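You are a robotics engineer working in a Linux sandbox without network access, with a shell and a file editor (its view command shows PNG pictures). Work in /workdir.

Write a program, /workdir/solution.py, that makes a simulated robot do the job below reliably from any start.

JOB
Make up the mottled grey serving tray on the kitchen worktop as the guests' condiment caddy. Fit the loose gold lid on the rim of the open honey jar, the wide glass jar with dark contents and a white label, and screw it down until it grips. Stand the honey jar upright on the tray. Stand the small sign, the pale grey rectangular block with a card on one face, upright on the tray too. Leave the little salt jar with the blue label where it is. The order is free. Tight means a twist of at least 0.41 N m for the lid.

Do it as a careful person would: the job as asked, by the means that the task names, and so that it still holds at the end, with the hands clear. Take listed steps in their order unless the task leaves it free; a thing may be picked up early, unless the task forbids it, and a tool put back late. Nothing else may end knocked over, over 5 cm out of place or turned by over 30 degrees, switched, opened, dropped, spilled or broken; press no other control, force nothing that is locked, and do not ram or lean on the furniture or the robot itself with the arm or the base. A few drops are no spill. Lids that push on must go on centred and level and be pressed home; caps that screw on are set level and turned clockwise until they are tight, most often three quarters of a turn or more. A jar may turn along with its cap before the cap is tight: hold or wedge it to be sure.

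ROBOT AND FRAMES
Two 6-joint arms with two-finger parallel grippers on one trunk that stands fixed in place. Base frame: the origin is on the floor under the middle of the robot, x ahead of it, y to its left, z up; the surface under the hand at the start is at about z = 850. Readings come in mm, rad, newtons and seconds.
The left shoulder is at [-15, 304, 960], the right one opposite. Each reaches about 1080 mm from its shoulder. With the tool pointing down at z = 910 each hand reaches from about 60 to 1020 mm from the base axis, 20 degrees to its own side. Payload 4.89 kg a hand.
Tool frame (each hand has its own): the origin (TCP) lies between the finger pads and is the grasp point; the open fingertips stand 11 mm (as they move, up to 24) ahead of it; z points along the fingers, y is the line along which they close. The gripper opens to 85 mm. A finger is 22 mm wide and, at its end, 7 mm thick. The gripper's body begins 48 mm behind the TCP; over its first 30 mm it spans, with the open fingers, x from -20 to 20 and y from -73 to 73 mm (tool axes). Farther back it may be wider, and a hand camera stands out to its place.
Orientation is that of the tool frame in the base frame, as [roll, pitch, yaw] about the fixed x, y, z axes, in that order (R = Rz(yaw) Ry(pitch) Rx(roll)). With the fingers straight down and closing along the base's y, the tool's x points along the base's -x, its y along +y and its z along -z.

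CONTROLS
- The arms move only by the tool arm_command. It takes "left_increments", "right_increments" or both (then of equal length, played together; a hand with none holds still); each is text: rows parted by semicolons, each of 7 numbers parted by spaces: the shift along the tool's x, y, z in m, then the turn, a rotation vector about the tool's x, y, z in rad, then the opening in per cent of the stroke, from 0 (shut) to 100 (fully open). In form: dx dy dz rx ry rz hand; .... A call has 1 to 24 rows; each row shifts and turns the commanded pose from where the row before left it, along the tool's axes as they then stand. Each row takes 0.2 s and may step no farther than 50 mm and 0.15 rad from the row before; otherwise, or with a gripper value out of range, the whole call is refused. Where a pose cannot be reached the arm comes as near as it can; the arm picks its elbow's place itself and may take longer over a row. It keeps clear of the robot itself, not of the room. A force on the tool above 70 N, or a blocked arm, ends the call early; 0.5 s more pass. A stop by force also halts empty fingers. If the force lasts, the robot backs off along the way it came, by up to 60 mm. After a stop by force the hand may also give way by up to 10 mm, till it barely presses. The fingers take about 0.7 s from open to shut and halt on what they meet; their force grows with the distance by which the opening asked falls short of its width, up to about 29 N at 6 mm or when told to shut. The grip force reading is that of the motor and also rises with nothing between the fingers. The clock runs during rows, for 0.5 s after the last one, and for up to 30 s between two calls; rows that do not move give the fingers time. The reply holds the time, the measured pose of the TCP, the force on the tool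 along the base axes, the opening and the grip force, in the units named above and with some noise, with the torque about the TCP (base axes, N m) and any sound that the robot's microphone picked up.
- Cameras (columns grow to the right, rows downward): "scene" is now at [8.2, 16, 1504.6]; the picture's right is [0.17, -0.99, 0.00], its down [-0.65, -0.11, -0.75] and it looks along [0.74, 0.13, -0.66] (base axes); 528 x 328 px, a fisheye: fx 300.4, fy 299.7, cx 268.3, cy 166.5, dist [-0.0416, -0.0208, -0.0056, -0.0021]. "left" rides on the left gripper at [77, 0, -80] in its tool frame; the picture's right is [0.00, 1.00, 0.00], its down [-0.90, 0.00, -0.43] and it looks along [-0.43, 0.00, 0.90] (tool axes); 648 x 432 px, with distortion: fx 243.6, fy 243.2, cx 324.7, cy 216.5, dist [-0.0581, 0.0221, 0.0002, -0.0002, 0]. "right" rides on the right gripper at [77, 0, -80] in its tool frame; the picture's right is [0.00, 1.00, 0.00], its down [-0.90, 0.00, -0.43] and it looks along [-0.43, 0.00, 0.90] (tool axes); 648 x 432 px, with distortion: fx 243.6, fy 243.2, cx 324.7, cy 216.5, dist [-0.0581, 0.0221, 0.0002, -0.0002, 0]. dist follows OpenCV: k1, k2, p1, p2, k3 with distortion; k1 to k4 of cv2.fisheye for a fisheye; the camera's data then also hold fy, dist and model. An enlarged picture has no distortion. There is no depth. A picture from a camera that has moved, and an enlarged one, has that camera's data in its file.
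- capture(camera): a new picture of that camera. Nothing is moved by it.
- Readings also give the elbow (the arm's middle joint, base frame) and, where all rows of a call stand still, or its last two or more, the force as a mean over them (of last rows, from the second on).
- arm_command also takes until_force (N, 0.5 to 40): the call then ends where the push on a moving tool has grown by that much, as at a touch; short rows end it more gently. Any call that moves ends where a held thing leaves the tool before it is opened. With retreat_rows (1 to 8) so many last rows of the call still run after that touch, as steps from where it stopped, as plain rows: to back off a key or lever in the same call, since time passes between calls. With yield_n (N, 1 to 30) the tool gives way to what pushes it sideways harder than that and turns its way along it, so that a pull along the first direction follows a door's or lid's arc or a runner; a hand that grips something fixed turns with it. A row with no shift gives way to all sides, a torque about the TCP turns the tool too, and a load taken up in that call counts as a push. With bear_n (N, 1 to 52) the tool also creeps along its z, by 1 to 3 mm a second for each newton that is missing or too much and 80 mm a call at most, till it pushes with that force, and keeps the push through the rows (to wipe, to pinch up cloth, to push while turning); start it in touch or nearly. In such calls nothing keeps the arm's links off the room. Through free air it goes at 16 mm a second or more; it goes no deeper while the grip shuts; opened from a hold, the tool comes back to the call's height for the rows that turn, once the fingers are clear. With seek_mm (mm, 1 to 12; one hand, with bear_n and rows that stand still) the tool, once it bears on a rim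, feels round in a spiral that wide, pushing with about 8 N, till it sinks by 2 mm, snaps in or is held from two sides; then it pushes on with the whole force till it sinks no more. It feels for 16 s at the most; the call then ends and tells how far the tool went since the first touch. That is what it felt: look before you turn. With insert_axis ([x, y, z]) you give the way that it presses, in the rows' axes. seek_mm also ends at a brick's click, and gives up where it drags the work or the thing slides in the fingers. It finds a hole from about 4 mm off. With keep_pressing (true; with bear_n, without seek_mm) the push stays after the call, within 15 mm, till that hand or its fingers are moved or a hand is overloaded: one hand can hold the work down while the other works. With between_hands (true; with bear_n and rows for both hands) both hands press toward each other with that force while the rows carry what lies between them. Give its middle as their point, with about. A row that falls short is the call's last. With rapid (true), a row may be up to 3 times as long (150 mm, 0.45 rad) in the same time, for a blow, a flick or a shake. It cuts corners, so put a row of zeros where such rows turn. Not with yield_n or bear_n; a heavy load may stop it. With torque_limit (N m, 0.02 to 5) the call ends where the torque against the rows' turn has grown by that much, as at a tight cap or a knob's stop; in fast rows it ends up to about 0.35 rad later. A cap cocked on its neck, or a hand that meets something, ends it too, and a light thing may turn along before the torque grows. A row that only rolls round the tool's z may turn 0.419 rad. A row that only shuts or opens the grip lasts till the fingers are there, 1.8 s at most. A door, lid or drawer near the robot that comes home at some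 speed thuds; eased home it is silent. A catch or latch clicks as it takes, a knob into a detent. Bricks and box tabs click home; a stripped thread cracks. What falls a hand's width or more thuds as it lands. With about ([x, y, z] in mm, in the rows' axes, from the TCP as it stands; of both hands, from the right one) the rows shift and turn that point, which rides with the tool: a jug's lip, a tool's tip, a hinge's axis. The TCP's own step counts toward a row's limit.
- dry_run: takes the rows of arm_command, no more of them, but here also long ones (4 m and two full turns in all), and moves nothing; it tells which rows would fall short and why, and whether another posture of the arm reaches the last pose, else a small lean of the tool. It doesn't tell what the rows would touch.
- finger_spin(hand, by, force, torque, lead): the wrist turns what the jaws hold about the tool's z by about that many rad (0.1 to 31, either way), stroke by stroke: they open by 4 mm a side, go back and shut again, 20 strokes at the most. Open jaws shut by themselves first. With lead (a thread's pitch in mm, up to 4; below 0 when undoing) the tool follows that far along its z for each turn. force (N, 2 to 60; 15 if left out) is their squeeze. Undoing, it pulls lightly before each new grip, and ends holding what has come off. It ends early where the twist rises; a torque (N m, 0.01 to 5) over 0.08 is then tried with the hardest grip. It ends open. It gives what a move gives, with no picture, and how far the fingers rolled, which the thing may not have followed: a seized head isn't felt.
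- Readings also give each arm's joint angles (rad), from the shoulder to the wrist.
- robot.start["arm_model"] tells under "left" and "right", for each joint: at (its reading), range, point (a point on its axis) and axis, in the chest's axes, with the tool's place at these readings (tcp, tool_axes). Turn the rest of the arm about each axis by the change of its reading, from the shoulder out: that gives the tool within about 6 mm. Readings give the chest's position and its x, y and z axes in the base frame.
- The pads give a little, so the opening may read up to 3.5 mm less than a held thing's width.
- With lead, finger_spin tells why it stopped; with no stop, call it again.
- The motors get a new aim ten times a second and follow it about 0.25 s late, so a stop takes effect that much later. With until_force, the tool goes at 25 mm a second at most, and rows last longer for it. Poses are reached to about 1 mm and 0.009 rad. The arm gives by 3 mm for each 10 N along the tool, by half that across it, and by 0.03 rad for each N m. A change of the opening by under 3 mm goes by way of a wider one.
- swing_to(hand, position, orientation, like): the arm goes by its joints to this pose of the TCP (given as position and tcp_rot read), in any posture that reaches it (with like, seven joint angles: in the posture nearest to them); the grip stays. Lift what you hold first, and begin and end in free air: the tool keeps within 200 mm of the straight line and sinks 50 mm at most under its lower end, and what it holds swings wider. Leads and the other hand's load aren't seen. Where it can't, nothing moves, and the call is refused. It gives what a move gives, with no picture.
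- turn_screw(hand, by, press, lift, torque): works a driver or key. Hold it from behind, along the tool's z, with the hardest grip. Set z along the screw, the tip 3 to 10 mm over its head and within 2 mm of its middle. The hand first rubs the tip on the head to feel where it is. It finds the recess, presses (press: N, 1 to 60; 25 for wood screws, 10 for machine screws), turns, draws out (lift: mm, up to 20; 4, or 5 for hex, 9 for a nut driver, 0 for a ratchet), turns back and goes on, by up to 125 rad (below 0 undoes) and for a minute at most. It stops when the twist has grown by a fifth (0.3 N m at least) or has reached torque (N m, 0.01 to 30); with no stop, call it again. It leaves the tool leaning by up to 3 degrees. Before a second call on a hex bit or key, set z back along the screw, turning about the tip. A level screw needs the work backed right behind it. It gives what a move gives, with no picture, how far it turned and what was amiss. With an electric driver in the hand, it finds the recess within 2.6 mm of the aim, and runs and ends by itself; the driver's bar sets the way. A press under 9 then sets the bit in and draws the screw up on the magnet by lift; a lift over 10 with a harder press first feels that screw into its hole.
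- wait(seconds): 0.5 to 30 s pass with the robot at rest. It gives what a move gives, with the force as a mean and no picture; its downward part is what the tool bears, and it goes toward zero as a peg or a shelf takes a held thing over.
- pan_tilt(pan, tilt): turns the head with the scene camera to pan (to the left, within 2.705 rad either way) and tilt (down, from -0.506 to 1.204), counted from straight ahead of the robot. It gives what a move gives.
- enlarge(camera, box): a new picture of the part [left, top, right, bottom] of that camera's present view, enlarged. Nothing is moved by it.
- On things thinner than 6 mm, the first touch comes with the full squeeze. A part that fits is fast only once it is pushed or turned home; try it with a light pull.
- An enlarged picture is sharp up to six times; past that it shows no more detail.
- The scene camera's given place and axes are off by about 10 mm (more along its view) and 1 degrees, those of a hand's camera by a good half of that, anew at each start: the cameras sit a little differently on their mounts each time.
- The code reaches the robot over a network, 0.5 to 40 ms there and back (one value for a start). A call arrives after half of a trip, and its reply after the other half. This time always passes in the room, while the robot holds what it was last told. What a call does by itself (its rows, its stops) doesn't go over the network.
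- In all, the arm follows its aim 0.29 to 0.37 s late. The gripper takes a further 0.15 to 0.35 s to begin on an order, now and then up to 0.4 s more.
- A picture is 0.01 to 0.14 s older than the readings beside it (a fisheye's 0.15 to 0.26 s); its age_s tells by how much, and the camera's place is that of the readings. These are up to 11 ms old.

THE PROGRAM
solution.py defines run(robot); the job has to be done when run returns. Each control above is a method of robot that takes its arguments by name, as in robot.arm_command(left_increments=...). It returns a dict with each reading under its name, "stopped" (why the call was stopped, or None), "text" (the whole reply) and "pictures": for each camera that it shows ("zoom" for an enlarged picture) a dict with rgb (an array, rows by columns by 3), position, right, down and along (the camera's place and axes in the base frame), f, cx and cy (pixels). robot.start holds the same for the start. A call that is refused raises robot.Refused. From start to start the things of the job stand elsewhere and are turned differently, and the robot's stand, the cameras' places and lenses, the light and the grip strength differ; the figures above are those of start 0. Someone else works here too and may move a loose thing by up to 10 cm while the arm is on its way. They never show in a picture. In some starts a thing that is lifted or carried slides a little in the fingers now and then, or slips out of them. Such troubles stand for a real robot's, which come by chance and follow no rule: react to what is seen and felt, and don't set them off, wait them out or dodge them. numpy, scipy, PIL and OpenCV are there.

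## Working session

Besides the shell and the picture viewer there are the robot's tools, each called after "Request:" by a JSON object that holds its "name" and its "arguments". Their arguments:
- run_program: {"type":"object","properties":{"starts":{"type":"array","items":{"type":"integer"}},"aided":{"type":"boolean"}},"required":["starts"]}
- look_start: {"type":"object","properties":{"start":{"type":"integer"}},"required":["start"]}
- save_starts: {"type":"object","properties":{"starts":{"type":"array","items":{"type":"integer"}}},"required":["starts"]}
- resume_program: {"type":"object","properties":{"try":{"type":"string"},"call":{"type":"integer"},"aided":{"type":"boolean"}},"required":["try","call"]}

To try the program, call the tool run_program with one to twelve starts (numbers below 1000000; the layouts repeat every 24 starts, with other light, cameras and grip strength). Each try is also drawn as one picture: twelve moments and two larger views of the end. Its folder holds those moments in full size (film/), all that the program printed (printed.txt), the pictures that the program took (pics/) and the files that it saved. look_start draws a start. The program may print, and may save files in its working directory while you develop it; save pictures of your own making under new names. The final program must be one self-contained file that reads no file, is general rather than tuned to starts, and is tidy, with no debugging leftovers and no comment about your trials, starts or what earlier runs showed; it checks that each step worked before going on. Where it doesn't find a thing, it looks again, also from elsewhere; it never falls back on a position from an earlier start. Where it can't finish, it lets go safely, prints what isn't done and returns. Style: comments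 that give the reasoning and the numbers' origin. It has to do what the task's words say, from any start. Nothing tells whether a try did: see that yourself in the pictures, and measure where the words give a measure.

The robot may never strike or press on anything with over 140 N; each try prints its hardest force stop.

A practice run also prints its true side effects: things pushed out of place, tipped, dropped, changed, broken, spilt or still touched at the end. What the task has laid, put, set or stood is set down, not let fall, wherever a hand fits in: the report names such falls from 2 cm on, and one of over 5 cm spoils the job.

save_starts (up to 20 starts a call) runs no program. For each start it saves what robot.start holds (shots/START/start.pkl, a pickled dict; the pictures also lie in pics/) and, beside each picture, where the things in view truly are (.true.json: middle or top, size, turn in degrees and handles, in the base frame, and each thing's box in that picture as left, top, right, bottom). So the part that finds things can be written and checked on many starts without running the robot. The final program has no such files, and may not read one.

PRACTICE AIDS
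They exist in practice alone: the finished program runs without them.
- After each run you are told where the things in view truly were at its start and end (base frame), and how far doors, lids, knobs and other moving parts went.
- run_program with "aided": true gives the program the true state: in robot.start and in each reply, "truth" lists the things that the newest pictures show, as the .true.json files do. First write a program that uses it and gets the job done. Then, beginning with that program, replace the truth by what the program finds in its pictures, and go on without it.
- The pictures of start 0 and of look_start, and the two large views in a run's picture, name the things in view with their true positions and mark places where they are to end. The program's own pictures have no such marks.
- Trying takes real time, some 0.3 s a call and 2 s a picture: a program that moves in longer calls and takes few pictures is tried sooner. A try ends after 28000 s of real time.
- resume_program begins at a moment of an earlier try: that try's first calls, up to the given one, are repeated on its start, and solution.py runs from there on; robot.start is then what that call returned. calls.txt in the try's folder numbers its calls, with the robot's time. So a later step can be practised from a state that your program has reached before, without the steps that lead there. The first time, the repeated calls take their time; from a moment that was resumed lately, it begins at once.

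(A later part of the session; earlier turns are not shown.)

```bash
cd /workdir && cat src/g_job.py dbg.py
```

```text
# ---------------------------------------------------------------------------- the job

TOUCH = 5.0             # a push that ends a careful move; the force readings are good to 1 N
PRESS = 9.0             # keeps the lid on its thread
TWIST_AIM, TWIST_LEAST = 0.56, 0.47     # tight is 0.41; the thread's drag takes 0.05
SEAL_STIFFNESS = 4.5    # N m a rad once the lid bears on the rim, the arms' give included
TRIES = 6               # setbacks after which a step is given up


class Job:
    def __init__(self, robot):
        self.link = Link(robot)
        self.arms = [Arm(self.link, side) for side in ("left", "right")]
        self.eyes = Eyes(self.link, self.arms)
        self.chart = self.eyes.chart
        self.planner = Planner(self.chart, self.arms)
        self.calibrated = set()     # the arms whose camera's error has been measured
        self.stood = {}             # where each thing stood first: there is worktop between these
        self.taken_at = None        # the pose in which the held thing was picked up
        self.tight = False

    # ------------------------------------------------------------------------ getting about

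    def obstacles(self, arm, *but):
        return self.chart.things(*but) + [self.planner.other(arm).body()]

    def hand(self, arm):
        grip = self.eyes.grip
        return grip.laden() if grip and grip.arm is arm else hand_balls(STROKE)

    def rest(self, arm):
        if np.linalg.norm(arm.pose[:3] - arm.rest[:3]) > 10:
            arm.flip(False, self.obstacles(arm))
            arm.travel(arm.rest, self.obstacles(arm))

    def travel(self, arm, pose):
        """Takes one hand to a pose, with the other one out of its way."""
        self.rest(self.planner.other(arm))
        arm.travel(pose, self.obstacles(arm), self.hand(arm), GENTLE if self.eyes.grip else FAST)

    def leave(self, arm, opening=STROKE):
        """Opens a hand and draws it back along its fingers."""
        arm.fingers(opening)
        here = arm.pose
        for away in (backed(here, APPROACH), raised(here)):
            if here[2] < HIGH - 50 and arm.kinematics.solve(away, arm.flipped)[1] > -SPARE_REACH / 2:
                arm.move(away, pace=GENTLE)
                break
        if opening < STROKE:
            arm.fingers(STROKE)

    # ------------------------------------------------------------------------ looking

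    def look(self, arm, kind):
        """Looks with a hand's camera, which has to show this kind of thing."""
        view = self.eyes.view(arm.side)
        if kind not in self.eyes.follow(view):
            self.chart.known.discard(kind)
            raise Setback(f"the {kind} is not where it was expected")
        return view

    def search_views(self):
        """Views of the worktop before the tray: the head's first, then the hands' from ever new places."""
        tray = self.chart["tray"].foot
        for aside in (0.0, 0.4, -0.4):
            point = (np.hypot(*tray[:2]) - 180) * level(bearing(tray) + aside)
            yield self.eyes.head_view(point + (WORKTOP + 40) * UP)
        for arm in self.planner.nearest_first(tray):
            yield self.eyes.view(arm.side)
        for aside, away in ((0, 250), (0, 50), (0.9, 300), (-0.9, 300)):
            point = tray - away * level(bearing(tray) + aside)
            arm = self.planner.nearest_first(point)[0]
            pose = self.planner.vantage(arm, point, 300.0)
            if pose is not None:
                self.travel(arm, pose)
                yield self.eyes.view(arm.side)

    def survey(self):
        """Finds what is not on the chart."""
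        for arm in self.arms:
            self.rest(arm)
        for pan in (0.0, 0.9, -0.9, 1.8, -1.8):
            if "tray" not in self.chart.known:
                self.eyes.discover(self.eyes.head_view(900 * level(pan) + WORKTOP * UP, box=None), ["tray"])
        for view in self.search_views():
            self.eyes.follow(view)
            self.eyes.discover(view, self.eyes.missing())
            if not self.eyes.missing():
                break

    def close_in(self):
        """The head may misplace a thing by 60 mm, so each is also seen by a hand."""
        if "jar" in self.chart.known:
            self.calibrate(self.planner.nearest_first(self.chart["jar"].foot)[0])
        for kind in [thing.kind for thing in self.chart.things()]:
            thing = self.chart[kind]
            if thing.error > 12 or kind not in self.eyes.seen_close:
                arm = self.planner.nearest_first(thing.foot)[0]
                pose = self.planner.vantage(arm, thing.outline.mean(0), 300.0 if kind == "tray" else 200.0)
                if pose is not None:
                    self.travel(arm, pose)
                    self.look(arm, kind)
            self.stood.setdefault(kind, self.chart[kind].foot)

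    def rings(self, kind):
        """The middle of the rings that a round thing shows from above."""
        height = {"lid": 13.0, "jar": 86.0, "shut jar": 99.0}[self.eyes.model(kind)]
        return self.chart[kind].foot + height * UP

    def pinpoint(self, arm, kind, roll):
        """Measures a round thing from straight above, with the wrist near the given roll."""
        for _ in range(4):
            poses, costs = self.planner.overheads(arm, self.rings(kind), self.hand(arm))
            if not np.isfinite(costs).any():
                raise NoPlan(f"the {self.eyes.model(kind)} cannot be seen from above")
            self.travel(arm, poses[np.argmin(costs + np.abs(arm.roll(poses) - roll))])
            view = self.look(arm, kind)
            thing, middle = self.chart[kind], self.rings(kind)
            # From 7 mm aside, rings 10 mm higher or lower would look 0.4 mm off.
            if np.linalg.norm((view.eye - middle)[:2]) < 7:
                self.chart.add(view, view.centre(thing, middle[2]), middle[2] - thing.z, 0.25)
                return self.chart[kind]
        raise Setback(f"the {kind} does not hold still")

    def calibrate(self, arm):
        """Measures a hand camera's error, by pinpointing one thing from opposite sides."""
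        for kind in ("jar", "lid"):
            if arm in self.calibrated or kind not in self.chart.known:
                continue
            poses, costs = self.planner.overheads(arm, self.rings(kind), self.hand(arm))
            rolls = arm.roll(poses)
            apart = np.abs(rolls[:, None] - rolls)
            total = costs[:, None] + costs + np.abs(apart - np.pi) + 0.2 * np.abs(rolls - arm.roll(arm.pose))[:, None]
            if total.min() < 2.5:
                for k in np.unravel_index(total.argmin(), total.shape):
                    self.pinpoint(arm, kind, rolls[k])
                self.calibrated.add(arm)

    # ------------------------------------------------------------------------ handling

    def close_on(self, arm, pose, width):
        """Comes in along the fingers and shuts them on something that wide."""
        arm.go(backed(pose, APPROACH), pace=GENTLE, within=1.5)
        if arm.move(pose, pace=GENTLE, until_force=TOUCH):
            raise Setback(f"the {arm.side} hand met something on its way in")
        if np.linalg.norm(arm.pose[:3] - pose[:3]) > 0.8:
            arm.go(pose, pace=CREEP)
        arm.fingers(0)
        if not arm.holds(width):
            raise Setback(f"the {arm.side} fingers shut to {arm.gap:.0f} mm, not {width:.0f}")

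    def take(self, grip, pose):
        thing = self.chart[grip.kind]
        self.close_on(grip.arm, pose, grip.width)
        # The fingers centre the thing between them; along the pads it stays where it stood.
        self.taken_at = grip.arm.pose
        offset = self.taken_at[:3] - thing.foot
        self.eyes.grip = replace(grip, height=offset[2], ahead=offset @ level(self.taken_at[3]))
        self.chart.known.discard(grip.kind)

    def check_grip(self):
        grip = self.eyes.grip
        if not grip.arm.holds(grip.width):
            raise Setback(f"the {grip.kind} has slipped out of the fingers")

    def let_go(self):
        grip, self.eyes.grip = self.eyes.grip, None
        self.chart.place(grip.held(), 4.0)
        self.leave(grip.arm, grip.letting_go())

    def set_down(self, pose):
        """Lowers the held thing until it stands, and leaves it."""
        grip = self.eyes.grip
        if not grip.arm.move(shifted(pose, -12 * UP), pace=CREEP, until_force=TOUCH):
            raise Setback(f"nothing took the weight of the {grip.kind}")
        self.check_grip()
        self.let_go()

    def reach_for(self, kind, plan):
        """Brings a hand before a thing, and plans anew for what it sees there. plan(grip) gives a Carry."""
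        carry = plan(None)
        for _ in range(4):
            arm, before = carry.grip.arm, carry.pick
            if kind == "jar":       # it leaves only 7 mm to each open finger
                self.calibrate(arm)
            self.travel(arm, backed(before, APPROACH))
            self.look(arm, kind)
            try:
                carry = plan(carry.grip)
            except NoPlan:
                carry = plan(None)
            if carry.grip.arm is arm and np.linalg.norm(carry.pick[:3] - before[:3]) < 12 \
                    and np.abs(wrap(carry.pick[3:] - before[3:])).max() < 0.15:
                return carry
        raise Setback(f"the {kind} does not hold still")

    def carry(self, kind, goal):
        """Stands a thing at a goal. goal() is asked anew after each look, as things may be moved."""
        carry = self.reach_for(kind, lambda grip: self.planner.carry(kind, goal(), grip))
        grip, arm = carry.grip, carry.grip.arm
        self.take(grip, carry.pick)
        for _ in range(3):
            arm.go(*carry.way, pace=GENTLE)
            self.check_grip()
            self.eyes.follow(self.eyes.view(arm.side))
            self.eyes.follow(self.eyes.head_view(carry.down[:3]))
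            standing = grip.thing(carry.down)
            if (self.planner.margin(standing.outline) > TRAY_RIM - 6 and self.chart.ground(standing) == round(standing.z)
                    and arm.passes([arm.pose, carry.down], self.obstacles(arm), grip.laden())):
                self.set_down(carry.down)
                self.look(arm, kind)
                return
            carry = self.planner.carry(kind, goal(), grip, arm.pose)
        raise Setback(f"the place for the {kind} does not stay free")

    def shift(self, kind, suits):
        """Stands a thing somewhere else on the worktop, where a step can be done."""
        self.carry(kind, lambda: self.planner.on_worktop(list(self.stood.values()), suits))

    # ------------------------------------------------------------------------ the steps

    def on_tray(self, kind):
        """Whether a thing stands on the tray's floor, clear of its wall."""
        return ({kind, "tray"} <= self.chart.known
                and self.chart["tray"].beyond_edge(self.chart[kind].outline).max() < -12)

    def stand_on_tray(self, kind):
        other = "jar" if kind == "sign" else "sign"
        later = None if self.on_tray(other) else other
        try:
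            self.planner.carry(kind, self.planner.on_tray(kind, later))
        except NoPlan:
            # No one grip reaches both the thing and the tray, so it is gripped anew on the way.
            self.shift(kind, self.planner.staging(kind))
        else:
            self.carry(kind, lambda: self.planner.on_tray(kind, later))

    def fit_lid(self):
        """Sets the lid on the jar and runs it down its thread with one hand."""
        def capper(jar):
            arm = self.planner.nearest_first(jar.foot)[0]
            return arm if self.planner.seat(arm, jar) is not None else None

        arm = capper(self.chart["jar"])
        if arm is None:
            return self.shift("jar", lambda jar: capper(jar) and self.planner.hold(jar, 0.8))
        self.calibrate(arm)
        self.pick_lid(arm)
        for _ in range(3):
            jar = self.pinpoint(arm, "jar", -RUN_DOWN / 2)
            seat = self.planner.seat(arm, jar)
            if seat is None:
                raise Setback("the jar is out of reach now")
            self.check_grip()
            if self.seat_lid(arm, self.eyes.grip.poses(jar.foot + LID_SEATED * UP, seat[3:4])[0]):
                break
        else:
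            raise Setback("the lid does not seat on the jar")
        # The free jar centres itself under the lid, and turns along once the lid is home.
        arm.play([[0, 0, 0, 0, 0, RUN_DOWN / 20]] * 20, bear_n=PRESS, torque_limit=0.3)
        self.check_grip()
        lid, self.eyes.grip, self.eyes.lid_on = self.eyes.grip.held(), None, True
        self.chart.place(replace(lid, kind="jar"), 2.0)
        self.leave(arm)

    def pick_lid(self, arm):
        grip, = grips(arm, "lid")
        for _ in range(3):
            lid = self.pinpoint(arm, "lid", arm.roll(arm.pose))
            poses, costs = self.planner.picks(grip, lid, self.planner.obstacles(arm, "lid"))
            if not np.isfinite(costs).any():
                raise NoPlan("no room for the fingers beside the lid")
            pick = poses[np.argmin(costs + 0.2 * np.abs(arm.roll(poses) - arm.roll(arm.pose)))]
            self.travel(arm, backed(pick, APPROACH))
            self.look(arm, "lid")
            if np.linalg.norm(self.chart["lid"].foot - lid.foot) < 1.5:
                self.take(grip, pick)
                return arm.go(shifted(pick, LIFT * UP), pace=GENTLE)
        raise Setback("the lid does not hold still")

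    def seat_lid(self, arm, seat):
        """Lowers the lid onto the jar. A lid that rests on the rim stands 8 mm higher than a seated one."""
        above = shifted(seat, 25 * UP)
        self.travel(arm, above)
        arm.go(above, pace=GENTLE, within=0.5)
        if arm.move(shifted(seat, -8 * UP), pace=CREEP, until_force=3.0):
            arm.play(STILL * 4, bear_n=PRESS)
            if arm.pose[2] > seat[2] + 2.5:
                arm.play(STILL * 4, bear_n=PRESS, seek_mm=4)
            self.check_grip()
            if abs(arm.pose[2] - seat[2]) < 2.5:
                return True
        arm.move(shifted(arm.pose, 50 * UP), pace=GENTLE)
        return False

    def tighten(self):
        """Holds the jar with one hand and turns the lid tight with the other."""
        hold = self.planner.hold(self.chart["jar"])
        if hold is None:
            return self.shift("jar", lambda jar: self.planner.hold(jar, 0.8))
        turner, holder = hold.turner, hold.holder
        self.calibrate(turner)
        for _ in range(3):
            jar = self.pinpoint(turner, "jar", turner.roll(hold.stroke[0]))
            hold = self.planner.hold(jar)
            if hold is None or hold.turner is not turner:
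                raise Setback("the jar cannot be held where it stands now")
            self.travel(turner, backed(hold.stroke[0], APPROACH))
            self.look(turner, "jar")
            if np.linalg.norm(self.chart["jar"].foot - jar.foot) < 2:
                break
        else:
            raise Setback("the jar does not hold still")
        idle = turner.twist()
        # The lid is gripped first, so that the jar stays put while the holder comes.
        self.close_on(turner, hold.stroke[0], SIZE["lid"][0])
        holder.flip(True, self.obstacles(holder))
        holder.travel(backed(hold.pose, APPROACH), self.obstacles(holder))
        self.eyes.follow(self.eyes.view(holder.side))
        if not holder.passes([holder.pose, hold.pose], self.obstacles(holder, "jar"), self.hand(holder)):
            raise Setback("something stands in the holding hand's way")
        self.close_on(holder, hold.pose, SIZE["jar"][0])
        twist = self.wring(hold, idle)
        self.tight = twist >= TWIST_LEAST
        self.leave(holder)
        self.leave(turner)
        self.rest(holder)
        if not self.tight:
            raise Setback(f"the lid took only {twist:.2f} N m")

    def wring(self, hold, idle):
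        """Turns the lid in short strokes. Returns the greatest twist that it bore."""
        turner, most, stalls = hold.turner, 0.0, 0
        for _ in range(40):
            twist = turner.twist() - idle
            stalls, most = (stalls + 1) * (0.3 < twist < most + 0.01), max(most, twist)
            if twist >= TWIST_AIM or stalls > 3:    # stalls: the lid slides in the fingers
                break
            left = wrap(turner.pose[3] - hold.stroke[1, 3])
            if left < 0.05:
                turner.fingers(SIZE["lid"][0] + 12)
                turner.go(hold.stroke[0], pace=GENTLE, within=1.0)
                turner.fingers(0)
            elif twist < 0.2:
                # A stop comes 0.3 s late, which adds 0.2 N m at this speed.
                turner.play([[0, 0, 0, 0, 0, 0.03]] * min(int(left / 0.03), 24), torque_limit=0.2)
            else:
                turner.play([[0, 0, 0, 0, 0, (TWIST_AIM + 0.04 - twist) / SEAL_STIFFNESS / 2]] * 2)
            if not (turner.holds(SIZE["lid"][0]) and hold.holder.holds(SIZE["jar"][0])):
                raise Setback("a hand lost its grip while tightening")
        return most

    # ------------------------------------------------------------------------ the whole

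    def undone(self):
        """What is left to do, in the order wanted: with the sign away, the holding hand has more room."""
        steps = {"the sign is not on the tray": (not self.on_tray("sign"), lambda: self.stand_on_tray("sign")),
                 "the lid is not on the jar": (not self.eyes.lid_on, self.fit_lid),
                 "the lid is not tight": (not self.tight, self.tighten),
                 "the jar is not on the tray": (not self.on_tray("jar"), lambda: self.stand_on_tray("jar"))}
        return {words: step for words, (is_open, step) in steps.items() if is_open}

    def make_safe(self):
        """Puts back what a hand still holds, and takes both hands away."""
        grip = self.eyes.grip
        if grip and grip.arm.holds(grip.width):
            self.travel(grip.arm, shifted(self.taken_at, LIFT * UP))
            self.set_down(self.taken_at)
        elif grip:
            self.let_go()
        for arm in sorted(self.arms, key=lambda arm: not arm.flipped):
            self.leave(arm)
        for arm in sorted(self.arms, key=lambda arm: not arm.flipped):
            self.rest(arm)

    def last_look(self):
        for arm in self.arms:
            self.rest(arm)
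        self.eyes.follow(self.eyes.head_view(self.chart["tray"].foot))


def run(robot):
    job = Job(robot)
    setbacks = Counter()
    for _ in range(30):
        steps = job.undone()
        choices = [words for words in steps if setbacks[words] < TRIES]
        if not choices:
            break
        words = choices[0]
        try:
            if job.eyes.missing():
                job.survey()
            job.close_in()
            steps[words]()
            if not job.undone():
                job.last_look()
        except Setback as setback:
            print(f"Setback: {setback}.")
            setbacks[words] += 1
            job.make_safe()
    job.make_safe()
    print("Not done: " + "; ".join(job.undone()) + "." if job.undone() else "Done.")


# ======================= practice shim (never part of the final file)
import time as _time, pickle as _pickle, traceback as _tb
_NAME={'breakfast honey jar':'jar','serving tray':'tray','wifi sign':'sign','lid':'lid','salt jar':'salt'}
_T={}; _CLOCK=[0.0]; _LINK=[None]; _NV=[0]
np.set_printoptions(precision=1,suppress=True,linewidth=200)
def _p(*a): print(f'[{_CLOCK[0]:6.1f}]',*a,flush=True)
def _truth(reply):
    for t in reply.get('truth') or []:
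        k=_NAME.get(t['name'])
        if k and (k!='lid' or t['size'][0]>50):
            old=_T.get(k); _T[k]=t
            g=getattr(_LINK[0],'job',None)
            if old and np.linalg.norm(np.subtract(old['centre'],t['centre']))>8 and not (g and g.eyes.grip and g.eyes.grip.kind==k):
                _p('   TRUTH moved',k,old['centre'],'->',t['centre'],'yaw',old['yaw'],t['yaw'])
_call=Link.call
def _c(self,control,**a):
    _LINK[0]=self
    r=_call(self,control,**a); _CLOCK[0]=r.get('time_s',_CLOCK[0]); _truth(r)
    opts={k:v for k,v in a.items() if 'increments' not in k}
    odd=[f'{k}: {r[k]}' for k in r if 'sound' in k or 'reach' in k or 'heard' in k or 'seek' in k or 'felt' in k]
    if control=='swing_to' or (control=='arm_command' and (opts or r['stopped'] or odd)):
        s=a.get('hand') or ('left' if 'left_increments' in a else 'right')
        _p(f'   {control[:3]} {s[0]}',opts if control!='swing_to' else '','at',np.array(r[s+'_position']),'F',np.array(r[s+'_force']),'M',r[s+'_moment'],'gap',r[s+'_finger_gap'],(r['stopped'] or '')[-60:],*odd)
        if 'seek_mm' in a: _p(r['text'].split('time_s')[0][:400])
    return r
Link.call=_c
def _err(th):
    t=_T.get(th.kind)
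    if not t: return '?'
    e=f"{th.x-t['centre'][0]:.1f},{th.y-t['centre'][1]:.1f}"
    return e+(f",{np.degrees(wrap(2*(th.yaw-np.radians(t['yaw'])))/2):.0f}d" if th.kind not in ROUND else '')
_SC=[]
_find=View.find
def _f(self,name,guess,clear,reach,turn=np.pi/2):
    r=_find(self,name,guess,clear,reach,turn); _SC.append((guess.kind,'w' if turn>1 else '',r[1])); return r
View.find=_f
def _report(tag,self,view):
    out=[]
    for k in Chart.THINGS:
        sc='/'.join(f'{w}{s:.2f}' for kk,w,s in _SC if kk==k)
        if sc: out.append(f'{k} {sc}'+(f' ({_err(self.chart[k])} ±{self.chart[k].error:.0f})' if k in self.chart.known else ''))
    _SC.clear(); _p(f' {tag}#{view.n} {view.camera[0]}:',' | '.join(out))
_view=Eyes.view
def _v(self,camera,box=None):
    v=_view(self,camera,box); _NV[0]+=1; v.n=_NV[0]
    _pickle.dump(dict(camera=camera,pic=v.picture,eye=v.eye,axes=v.axes,open=v.open>0,things=[vars(t) for t in self.chart.things()],held=vars(self.grip.held()) if self.grip else None,truth=dict(_T),lid_on=self.lid_on,t=_CLOCK[0],read={k:x for k,x in self.link.readings.items() if k not in('pictures','truth','text')}),open(f'v{v.n:03d}.pkl','wb'))
    return v
Eyes.view=_v
for _n in ('follow','discover'):
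    def _mk(n,f):
        def w(self,view,*a):
            r=f(self,view,*a); _report(n[:3],self,view); return r
        return w
    setattr(Eyes,_n,_mk(_n,getattr(Eyes,_n)))
for _n in ('survey','stand_on_tray','fit_lid','pick_lid','seat_lid','tighten','shift','take','set_down','make_safe','pinpoint','wring','last_look'):
    def _mk(n,f):
        def w(self,*a):
            self.link.job=self
            if n=='take': _p(n,a[0].kind,a[0].arm.side,f'tilt {np.degrees(a[0].tilt):.0f} ahead {a[0].ahead:.0f} heading {np.degrees(a[1][3]):.0f}',a[1][:3])
            elif n not in('pinpoint','wring'): _p(n,*[x for x in a if isinstance(x,str)],a[-1][:3] if n in('seat_lid','set_down') else '')
            r=f(self,*a)
            if n=='pinpoint': _p('  pinpoint',a[1],_err(r),f'±{r.error:.1f}','cam',self.chart.state[Chart.CAMERAS[a[0].side]]*[1,1,1,57,57,57])
            if n=='take': _p('  took: gap',a[0].arm.gap,'grip force',a[0].arm.reading('grip_force'),f'ahead {self.eyes.grip.ahead:.1f} height {self.eyes.grip.height:.1f}')
            if n in('wring','seat_lid','fit_lid','set_down','tighten'): _p(' ',n,'->',r,{k:(_T[k]['centre'],_T[k]['yaw'],_T[k].get('tilt')) for k in ('lid','jar','sign') if k in _T})
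            return r
        return w
    setattr(Job,_n,_mk(_n,getattr(Job,_n)))
_tw=Arm.twist
def _t(self):
    r=_tw(self); _p(f'   twist {r:.3f} heading {np.degrees(self.pose[3]):.1f} F',self.reading('force'),'rel',(_T['lid']['yaw']-_T['jar']['yaw'])%360 if 'lid' in _T and 'jar' in _T else ''); return r
Arm.twist=_t
_run=run
def run(robot):
    _truth(robot.start); t0=_time.process_time()
    try: _run(robot)
    except Exception: _tb.print_exc(); raise
    finally: _p(f'END cpu {_time.process_time()-t0:.0f}s views {_NV[0]}')
```

```bash
cd /workdir && cat src/e_chart.py src/f_plan.py
```

```text
# ---------------------------------------------------------------------------- keeping track

class Chart:
    """Where the things stand and how the cameras sit on their mounts, as one Kalman filter.

    A camera that sits askew misplaces a thing differently from each side, so sightings
    from several sides give both the true place and the camera's error.
    """

    CAMERAS = {name: slice(6 * k, 6 * k + 6) for k, name in enumerate(("scene", "left", "right"))}
    # The order is also that of the search: each thing is masked out for those after it.
    THINGS = {kind: slice(18 + 3 * k, 21 + 3 * k) for k, kind in enumerate(("tray", "lid", "salt", "sign", "jar"))}
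    MOVED = 4.5                 # standard deviations beyond which a sighting means a move

    def __init__(self):
        # As given with the job: 10 mm (more along the view) and 1 degree, a good half for a hand.
        mount = np.array([10.0, 10.0, 15.0, 0.018, 0.018, 0.018])
        self.spread = np.diag(np.r_[mount, 0.6 * mount, 0.6 * mount, np.zeros(15)] ** 2)
        self.state = np.zeros(len(self.spread))
        self.known = set()

    def __getitem__(self, kind):
            raise Setback(f"the {kind} has not been found")
        own = self.THINGS[kind]
        x, y, yaw = self.state[own]
        thing = Thing(kind, x, y, WORKTOP, yaw, 2.5 * np.sqrt(np.linalg.eigvalsh(self.spread[own, own][:2, :2])[-1]))
        return replace(thing, z=self.ground(thing))

    def ground(self, thing):
        """The height of what a thing stands on."""
        on_tray = thing.kind != "tray" and "tray" in self.known and self["tray"].beyond_edge(thing.foot) < 0
        return TRAY_FLOOR if on_tray else WORKTOP

    def things(self, *but):
        return [self[kind] for kind in self.THINGS if kind in self.known and kind not in but]

    def place(self, thing, deviation):
        """Forgets where a thing was and puts it here."""
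        own = self.THINGS[thing.kind]
        self.state[own] = thing.x, thing.y, thing.yaw
        self.spread[own, :] = self.spread[:, own] = 0
        self.spread[own, own] = np.diag([1, 1, 1 / 60]) ** 2 * deviation ** 2
        self.known.add(thing.kind)

    def mounting(self, camera, picture):
        """The camera's place and axes, with its error taken out."""
        eye, axes = mounting(picture)
        shift, turn = self.state[self.CAMERAS[camera]].reshape(2, 3) @ axes
        return eye + shift, Rotation.from_rotvec(turn).apply(axes)

    def expect(self, view, thing, height, noise):
        """How a sighting (x, y, yaw) depends on the state, and its own variance."""
        sight = thing.foot + height * UP - view.eye
        # An error across the line of sight is stretched along the worktop.
        flatten = np.c_[np.eye(2), -sight[:2] / min(sight[2], -20.0)]
        effect = np.zeros((3, len(self.state)))
        effect[:, self.THINGS[thing.kind]] = np.eye(3)
        effect[:2, self.CAMERAS[view.camera]] = flatten @ np.r_[-view.axes, np.cross(sight, view.axes)].T
        variance = np.diag([0, 0, (0.02 + noise / SIZE[thing.kind][0]) ** 2])
        variance[:2, :2] = noise ** 2 * flatten @ flatten.T
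        return effect, variance

    def slack(self, view, thing):
        """How far from its charted place a thing may appear in a view without having moved."""
        effect, _ = self.expect(view, thing, SIZE[thing.kind][2] / 2, 0.0)
        return 8 + 3 * np.sqrt(np.linalg.eigvalsh((effect @ self.spread @ effect.T)[:2, :2])[-1])

    def add(self, view, seen, height, noise):
        """Takes in a sighting that rests on the thing's parts at this height."""
        own = self.THINGS[seen.kind]
        effect, variance = self.expect(view, seen, height, noise)
        surprise = np.array([seen.x, seen.y, seen.yaw]) - self.state[own]
        surprise[2] = 0.0 if seen.kind in ROUND else wrap(2 * surprise[2]) / 2
        if (seen.kind not in self.known
                or surprise @ np.linalg.solve(effect @ self.spread @ effect.T + variance, surprise) > self.MOVED ** 2):
            self.place(seen, 300.0)
            surprise[:] = 0
        gain = np.linalg.solve(effect @ self.spread @ effect.T + variance, effect @ self.spread).T
        rest = np.eye(len(self.state)) - gain @ effect
        self.state += gain @ surprise
        self.spread = rest @ self.spread @ rest.T + gain @ variance @ gain.T
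        view.eye, view.axes = self.mounting(view.camera, view.picture)


# The least score that counts as a find: between those of true matches and of the best false ones.
LEAST_SCORE = {"tray": 0.5, "lid": 0.62, "salt": 0.36, "sign": 0.58, "jar": 0.32, "shut jar": 0.4}
SHOVE = 110.0                   # someone else may move a thing by 10 cm
HEAD_ZOOM = [132, 60, 396, 268]     # the middle half of the head's picture: 2 mm a pixel at the tray


class Eyes:
    """Takes pictures and keeps the chart up to date."""

    def __init__(self, link, arms):
        self.link, self.arms = link, arms
        self.chart = Chart()
        self.seen_close = set()     # the kinds that a hand's camera has seen since they were found
        self.lid_on = False
        self.grip = None            # how a hand holds a thing, while it does

    def model(self, kind):
        return "shut jar" if kind == "jar" and self.lid_on else kind

    def missing(self):
        absent = {"lid"} if self.lid_on else set()
        absent |= {self.grip.kind} if self.grip else set()
        return [kind for kind in Chart.THINGS if kind not in self.chart.known | absent]

    def view(self, camera, box=None):
        # A picture is up to 0.26 s old, and an arm or the head takes a moment to settle.
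        self.link.call("wait", seconds=0.5)
        reply = self.link.call("enlarge", camera=camera, box=box) if box else self.link.call("capture", camera=camera)
        view = View(camera, reply["pictures"]["zoom" if box else camera])
        view.eye, view.axes = self.chart.mounting(camera, view.picture)
        for arm in self.arms:
            view.blank(arm.body())
        return view

    def head_view(self, point, box=HEAD_ZOOM):
        sight = point - self.link.robot.start["pictures"]["scene"]["position"]
        self.link.call("pan_tilt", pan=float(bearing(sight)), tilt=float(np.arctan2(-sight[2], np.hypot(*sight[:2]))))
        return self.view("scene", box)

    def clear(self, view, kind):
        """The parts of the view in which a thing of this kind could show."""
        held = [self.grip.held()] if self.grip else []
        return view.clear_of(self.chart.things(kind, "tray") + held)

    def note(self, view, seen):
        """Charts a model's match: good to two pixels, and the models to about 2 mm."""
        height = SIZE[seen.kind][2] * 0.7
        pixel = np.linalg.norm(seen.foot - view.eye) / view.picture["f"]
        if view.camera != "scene":
            self.seen_close.add(seen.kind)
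        elif seen.kind not in self.chart.known:
            self.seen_close.discard(seen.kind)
        self.chart.add(view, seen, height, 2.0 + 1.5 * pixel)

    def follow(self, view):
        """Checks the charted things against a view. Returns the kinds that it shows."""
        shown = set()
        for old in self.chart.things():
            name, clear = self.model(old.kind), self.clear(view, old.kind)
            if view.in_sight(old, clear) < 0.45:
                continue
            slack = self.chart.slack(view, old)
            seen, score = view.find(name, old, clear, slack, 0.2)
            if score < LEAST_SCORE[name] + 0.2 and view.in_sight(old, clear) > 0.7:
                elsewhere, better = view.find(name, old, clear, slack + SHOVE)
                if better > score + 0.15:
                    seen, score = elsewhere, better
            if score >= LEAST_SCORE[name]:
                self.note(view, seen)
                shown.add(old.kind)
        return shown

    def discover(self, view, kinds):
        """Searches a view for things that are not on the chart; the small ones stand round the tray."""
        for kind in kinds:
            if kind == "tray":
                guess, reach = Thing(kind, 0.0, 0.0), FARTHEST
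            else:
                guess, reach = replace(self.chart["tray"], kind=kind), 600.0
            seen, score = view.find(self.model(kind), guess, self.clear(view, kind), reach)
            if score >= LEAST_SCORE[self.model(kind)]:
                self.note(view, seen)


# ---------------------------------------------------------------------------- planning

HEADINGS = np.arange(-np.pi, np.pi, np.pi / 12)
APPROACH = 105.0    # from this far back along the fingers the hand is clear of what it will grip
LIFT = 35.0         # things are carried low: 19 mm over the tray's rim
TRAY_RIM = 22.0     # the tray's wall takes 15 mm of its outline; the rest allows for the set-down
OVERHEAD = 190.0    # camera height over a rim; the fingertips are then above all things
# The lid lies 14 mm high and the shut fingertips stand 19 mm ahead of the TCP, so a TCP
# 22 mm over the lid's foot keeps them 3 mm off the worktop.
LID_GRIP = 22.0
JAR_RIM = 96.0
LID_SEATED, LID_HOME = 88.0, 86.0   # the lid's foot over the jar's: on the thread, and run down
RUN_DOWN = 5.2      # the thread takes about 4.4 rad; the wrist can turn 6.1
SWEEP = 0.45        # either way; farther round, the turning hand would meet the holder's camera


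class NoPlan(Setback):
    """The step is not possible as the things stand."""


@dataclass
class Grip:
    """How a hand holds a thing: the tilt, and the TCP's place over and ahead of the thing's foot."""
    arm: Arm
    kind: str
    tilt: float
    height: float
    ahead: float = 0.0

    @property
    def width(self):
        return SIZE[self.kind][1]

    def poses(self, feet, headings):
        places = feet + self.height * UP + self.ahead * level(headings)
        return np.c_[places, headings, np.full(len(headings), self.tilt)]

    def thing(self, pose):
        return Thing(self.kind, *(pose[:3] - self.height * UP - self.ahead * level(pose[3])), pose[3])

    def held(self):
        return self.thing(self.arm.pose)

    def laden(self):
        """The balls of the shut hand, and the outline of the thing in it."""
        pose = np.array([0, 0, 0, 0, self.tilt])
        outline = self.thing(pose).outline @ tool_axes(pose)
        return np.r_[hand_balls(self.width), np.c_[outline, np.zeros(len(outline))]]

    def letting_go(self):
        """The opening that frees the thing."""
        return min(self.width + 25, STROKE)


def grips(arm, kind):
    """The ways to hold a thing. Leaning the fingers outward adds reach: 90 mm at 20 degrees."""
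    if kind == "lid":
        return [Grip(arm, kind, 0.0, LID_GRIP)]
    found = []
    for tilt in np.radians([0, 15, -15, 28, -28, 40, -40, 52, -52]):
        cos, sin = np.cos(tilt), abs(np.sin(tilt))
        # The palm, 48 mm behind the TCP and 20 mm to each side, is kept 6 mm off the thing's top.
        if kind == "jar":
            found.append(Grip(arm, kind, tilt, SIZE[kind][2] - (42 - 30 * sin) / cos))
        else:
            height = max(SIZE[kind][2] + 6 - 48 * cos + 20 * sin, 82)
            # Held 20 mm off its middle, the sign gains reach and still does not swing in the pads.
            found += [Grip(arm, kind, tilt, height, ahead) for ahead in (0.0, -20.0 * np.sign(tilt))[:1 + (sin > 0.4)]]
    return found


@dataclass
class Goal:
    """Places for a thing's foot, and a further test of the thing as it would stand there."""
    feet: np.ndarray
    suits: callable


@dataclass
class Carry:
    grip: Grip
    pick: np.ndarray
    way: list               # from over the pick to over the set-down
    down: np.ndarray


@dataclass
class Hold:
    """One hand holds the jar from the side while the other turns the lid from above."""
    holder: Arm
    pose: np.ndarray
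    turner: Arm
    stroke: np.ndarray      # the turning hand's poses at the start and end of a stroke


class Planner:
    """Chooses arms, grips and ways from the chart; it moves nothing."""

    def __init__(self, chart, arms):
        self.chart, self.arms = chart, arms

    def other(self, arm):
        return self.arms[self.arms[0] is arm]

    def nearest_first(self, point):
        return sorted(self.arms, key=lambda arm: np.linalg.norm(arm.kinematics.base - point))

    def obstacles(self, arm, *but):
        """What a hand meets when it works alone: the things, and the other arm at rest."""
        return self.chart.things(*but) + [self.other(arm).resting]

    def vantage(self, arm, point, distance):
        """A pose from which the hand camera has a point in the middle of its picture."""
        choices = grid(HEADINGS, np.radians(np.arange(-50, 51, 10)), [distance, distance + 80, distance + 180])
        poses = backed(np.c_[np.tile(point, (len(choices), 1)), choices[:, :2]], choices[:, 2:])
        cost = (arm.strain([poses], self.obstacles(arm), hand_balls(STROKE)) + 1.5 * np.abs(poses[:, 4])
                + 0.3 * np.abs(arm.roll(poses) - arm.roll(arm.pose)) + choices[:, 2] / 150)
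        cost[poses[:, 2] < HIGH - 20] = np.inf
        return poses[cost.argmin()] if np.isfinite(cost.min()) else None

    def overheads(self, arm, point, hand, *but):
        """Poses that put the hand camera straight over a point, and their costs."""
        start = arm.link.robot.start
        eye, _ = self.chart.mounting(arm.side, start["pictures"][arm.side])
        offset = Rotation.from_euler("xyz", start[f"{arm.side}_tcp_rot"]).inv().apply(eye - start[f"{arm.side}_position"])
        poses = grid([point[0]], [point[1]], [point[2] + OVERHEAD], HEADINGS, [0])
        poses = shifted(poses, -tool_axes(poses) @ offset)
        return poses, arm.strain([poses], self.obstacles(arm, *but), hand, flipped=False)

    def picks(self, grip, thing, obstacles):
        """The poses in which a grip can take a thing, and their costs."""
        headings = HEADINGS if thing.kind in ROUND else wrap(thing.yaw + np.array([0, np.pi]))
        poses = grip.poses(thing.foot, headings)
        stages = [poses, backed(poses, APPROACH / 2), backed(poses, APPROACH), shifted(poses, LIFT * UP)]
        return poses, grip.arm.strain(stages, obstacles, hand_balls(STROKE), flipped=False)

    def set_downs(self, grip, feet, obstacles):
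        """The poses in which a grip can stand a thing on one of these places and leave it, and their costs."""
        spot, headings = grid(np.arange(len(feet)), HEADINGS).T
        poses = grip.poses(feet[spot.astype(int)], headings)
        poses = poses[grip.arm.kinematics.solve(poses)[1] > 0]
        laden = grip.laden()
        margin = self.margin(poses[:, None, :3] + laden[laden[:, 3] == 0, :3] @ np.swapaxes(tool_axes(poses), 1, 2))
        poses, margin = poses[margin >= TRAY_RIM], margin[margin >= TRAY_RIM]
        leaving = [poses, backed(poses, APPROACH / 2), backed(poses, APPROACH)]
        cost = 2 * ramp(margin, TRAY_RIM + 25, TRAY_RIM) ** 2 + np.maximum(
            grip.arm.strain([poses, shifted(poses, LIFT * UP)], obstacles, laden, flipped=False),
            grip.arm.strain(leaving, obstacles, hand_balls(grip.letting_go()), flipped=False))
        return poses[np.isfinite(cost)], cost[np.isfinite(cost)]

    def margin(self, outlines):
        """How far outlines surely are from the tray's edge, be they all inside or all outside it."""
        tray = self.chart["tray"]
        beyond = tray.beyond_edge(outlines)
        return np.maximum(beyond.min(-1), -beyond.max(-1)) - tray.error

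    def way(self, grip, start, down):
        """The poses that carry a thing low and round the others; over them only if that fails."""
        arm, laden, obstacles = grip.arm, grip.laden(), self.obstacles(grip.arm, grip.kind)
        a, b = arm.unwound([start, down], flipped=False)
        a[2] = b[2] = WORKTOP + LIFT + grip.height
        aside = level(bearing(b - a) + np.pi / 2)
        ways = [[a, b]] + [[a, np.r_[(a + along * (b - a))[:3] + by * aside, (a + turned * (b - a))[3:]], b]
                           for along in (0.25, 0.5, 0.75) for turned in (0.0, along, 1.0)
                           for by in (0, -70, 70, -140, 140)]
        high = [shifted(pose, (SIZE["sign"][2] + 25 - LIFT) * UP) for pose in (a, b)]
        ways += [[a, *high, b], [a, high[0], arm.drawn_in(high[0], 100), arm.drawn_in(high[1], 100), high[1], b]]
        costs = [arm.way_cost([start, *way], obstacles, laden, flipped=False) + 0.3 * len(way) + 3 * (len(way) > 3)
                 for way in ways]
        return ways[np.argmin(costs)] if np.isfinite(min(costs)) else None

    def carry(self, kind, goal, only=None, start=None):
        """The easiest way to take a thing to a goal: with any grip or only one, from a pick or a given start."""
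        thing, choices = self.chart[kind] if start is None else only.thing(start), []
        for grip in [only] if only else [grip for arm in self.arms for grip in grips(arm, kind)]:
            arm, obstacles = grip.arm, self.obstacles(grip.arm, kind)
            picks, costs = self.picks(grip, thing, obstacles) if start is None else (start[None], np.zeros(1))
            if np.isfinite(costs).any():
                costs = costs + 0.15 * np.abs(arm.roll(picks) - arm.roll(arm.pose)) + abs(grip.tilt) + abs(grip.ahead) / 60
                downs, further = self.set_downs(grip, goal.feet, obstacles)
                further += np.linalg.norm(downs[:, :2] - thing.foot[:2], axis=1) / 400
                total = costs + further[:, None] + 0.25 * np.abs(arm.roll(downs)[:, None] - arm.roll(picks))
                choices += [(row.min(), grip, picks[row.argmin()], down) for row, down in zip(total, downs)]
        tried, failures = set(), 0
        for _, grip, pick, down in sorted(choices, key=lambda choice: choice[0]):
            standing = grip.thing(down)
            place = (round(standing.x), round(standing.y), 0 if kind in ROUND else round(standing.yaw % np.pi, 1))
            if place in tried:
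                continue
            if not goal.suits(standing):
                tried.add(place)
                continue
            way = self.way(grip, pick, down)
            if way:
                return Carry(grip, pick, way, down)
            failures += 1
            if failures > 10:
                break
        raise NoPlan(f"no way to carry the {kind}")

    def tray_feet(self):
        tray = self.chart["tray"]
        own = grid(np.arange(-90, 91, 15), np.arange(-170, 171, 20))
        return np.array([tray.x, tray.y, TRAY_FLOOR]) + own @ level(tray.yaw + np.r_[0, np.pi / 2])

    def on_tray(self, kind, later=None):
        """The tray as a goal, where a thing that comes later still finds room."""
        feet, rests = self.tray_feet(), []
        for arm in self.arms if later else ():
            for grip in grips(arm, later)[:5]:
                poses, costs = self.set_downs(grip, feet, self.obstacles(arm, kind, later))
                poses = poses[np.argsort(costs)][np.sort(costs) < costs.min(initial=9) + 1]
                rests += [(grip, poses[::len(poses) // 40 + 1])] if len(poses) else []

        def leaves_room(thing):
            return not rests or any(
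                np.minimum(grip.arm.room(poses, [thing], grip.laden(), flipped=False),
                           grip.arm.room(poses, [thing], hand_balls(STROKE), flipped=False)).max() > 20
                for grip, poses in rests)
        return Goal(feet, leaves_room)

    def on_worktop(self, corners, suits):
        """Places as a goal that lie between points known to be on the worktop."""
        hull = cv2.convexHull(np.array(corners)[:, :2].astype(np.float32))
        low, high = np.min(corners, 0), np.max(corners, 0)
        feet = grid(np.arange(low[0], high[0], 30), np.arange(low[1], high[1], 30), [WORKTOP])
        feet = feet[[cv2.pointPolygonTest(hull, (x, y), False) > 0 for x, y, _ in feet]]
        return Goal(feet[self.chart["tray"].beyond_edge(feet) > 0], suits)

    def staging(self, kind):
        """The test for a stop on the way: from there, some grip reaches both the thing and the tray."""
        able = [grip for arm in self.arms for grip in grips(arm, kind)[:7]
                if len(self.set_downs(grip, self.tray_feet(), self.obstacles(arm, kind))[0]) > 20]
        return lambda thing: any(self.picks(grip, thing, self.obstacles(grip.arm, kind))[1].min() < 0.3 for grip in able)

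    def seat(self, arm, jar):
        """The pose that seats the lid on a jar with the wrist wound back, if the arm can run it down there."""
        pose = np.array([jar.x, jar.y, jar.z + LID_SEATED + LID_GRIP, 0.0, 0.0])
        pose[3] = wrap(arm.roll(pose) + RUN_DOWN / 2 + 0.1)
        poses = [shifted(pose, 80 * UP), pose, pose - [0, 0, 0, RUN_DOWN, 0]]
        hand = hand_balls(STROKE)
        fine = (arm.kinematics.solve(poses[0])[1] > 0
                and arm.passes(poses, self.obstacles(arm, "jar", "lid"), hand, flipped=False)
                and np.isfinite(self.overheads(arm, jar.foot + JAR_RIM * UP, hand, "jar")[1]).any())
        return pose if fine else None

    def hold(self, jar, worst=np.inf):
        """The roomiest way to hold a jar's body and turn its lid, or None."""
        turner, holder = self.nearest_first(jar.foot)
        things, hand = self.chart.things("jar"), hand_balls(STROKE)
        # A flipped wrist lies above the hand, so the fingers can come in almost level.
        poses = grid([jar.x], [jar.y], jar.z + np.r_[40, 50], np.arange(-np.pi, np.pi, np.pi / 24), np.radians([72, 78, 84]))
        stages = [poses, backed(poses, APPROACH / 2), backed(poses, APPROACH), raised(backed(poses, APPROACH))]
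        costs = holder.strain(stages, things, hand, flipped=True)
        # The turning hand keeps its camera on the far side, and grips the lid's whole height.
        top = [jar.x, jar.y, jar.z + LID_HOME + LID_GRIP - 3, 0, 0]
        strokes = top + np.linspace(SWEEP, -SWEEP, 5)[:, None] * [0, 0, 0, 1, 0] + poses[:, None] * [0, 0, 0, 1, 0]
        costs += turner.strain([*np.swapaxes(strokes, 0, 1), raised(strokes[:, 0])], things, hand, flipped=False)
        costs[np.abs(np.diff(turner.roll(strokes))).max(1) > 1] = np.inf
        for k in np.flatnonzero(np.isfinite(costs)):
            holding = Balls(*holder.balls(poses[k], hand, flipped=True)[2:])
            costs[k] += turner.strain([strokes[k]], [holding], hand, flipped=False).max()
        k = costs.argmin()
        return Hold(holder, poses[k], turner, strokes[k, [0, -1]]) if costs[k] < worst else None
```

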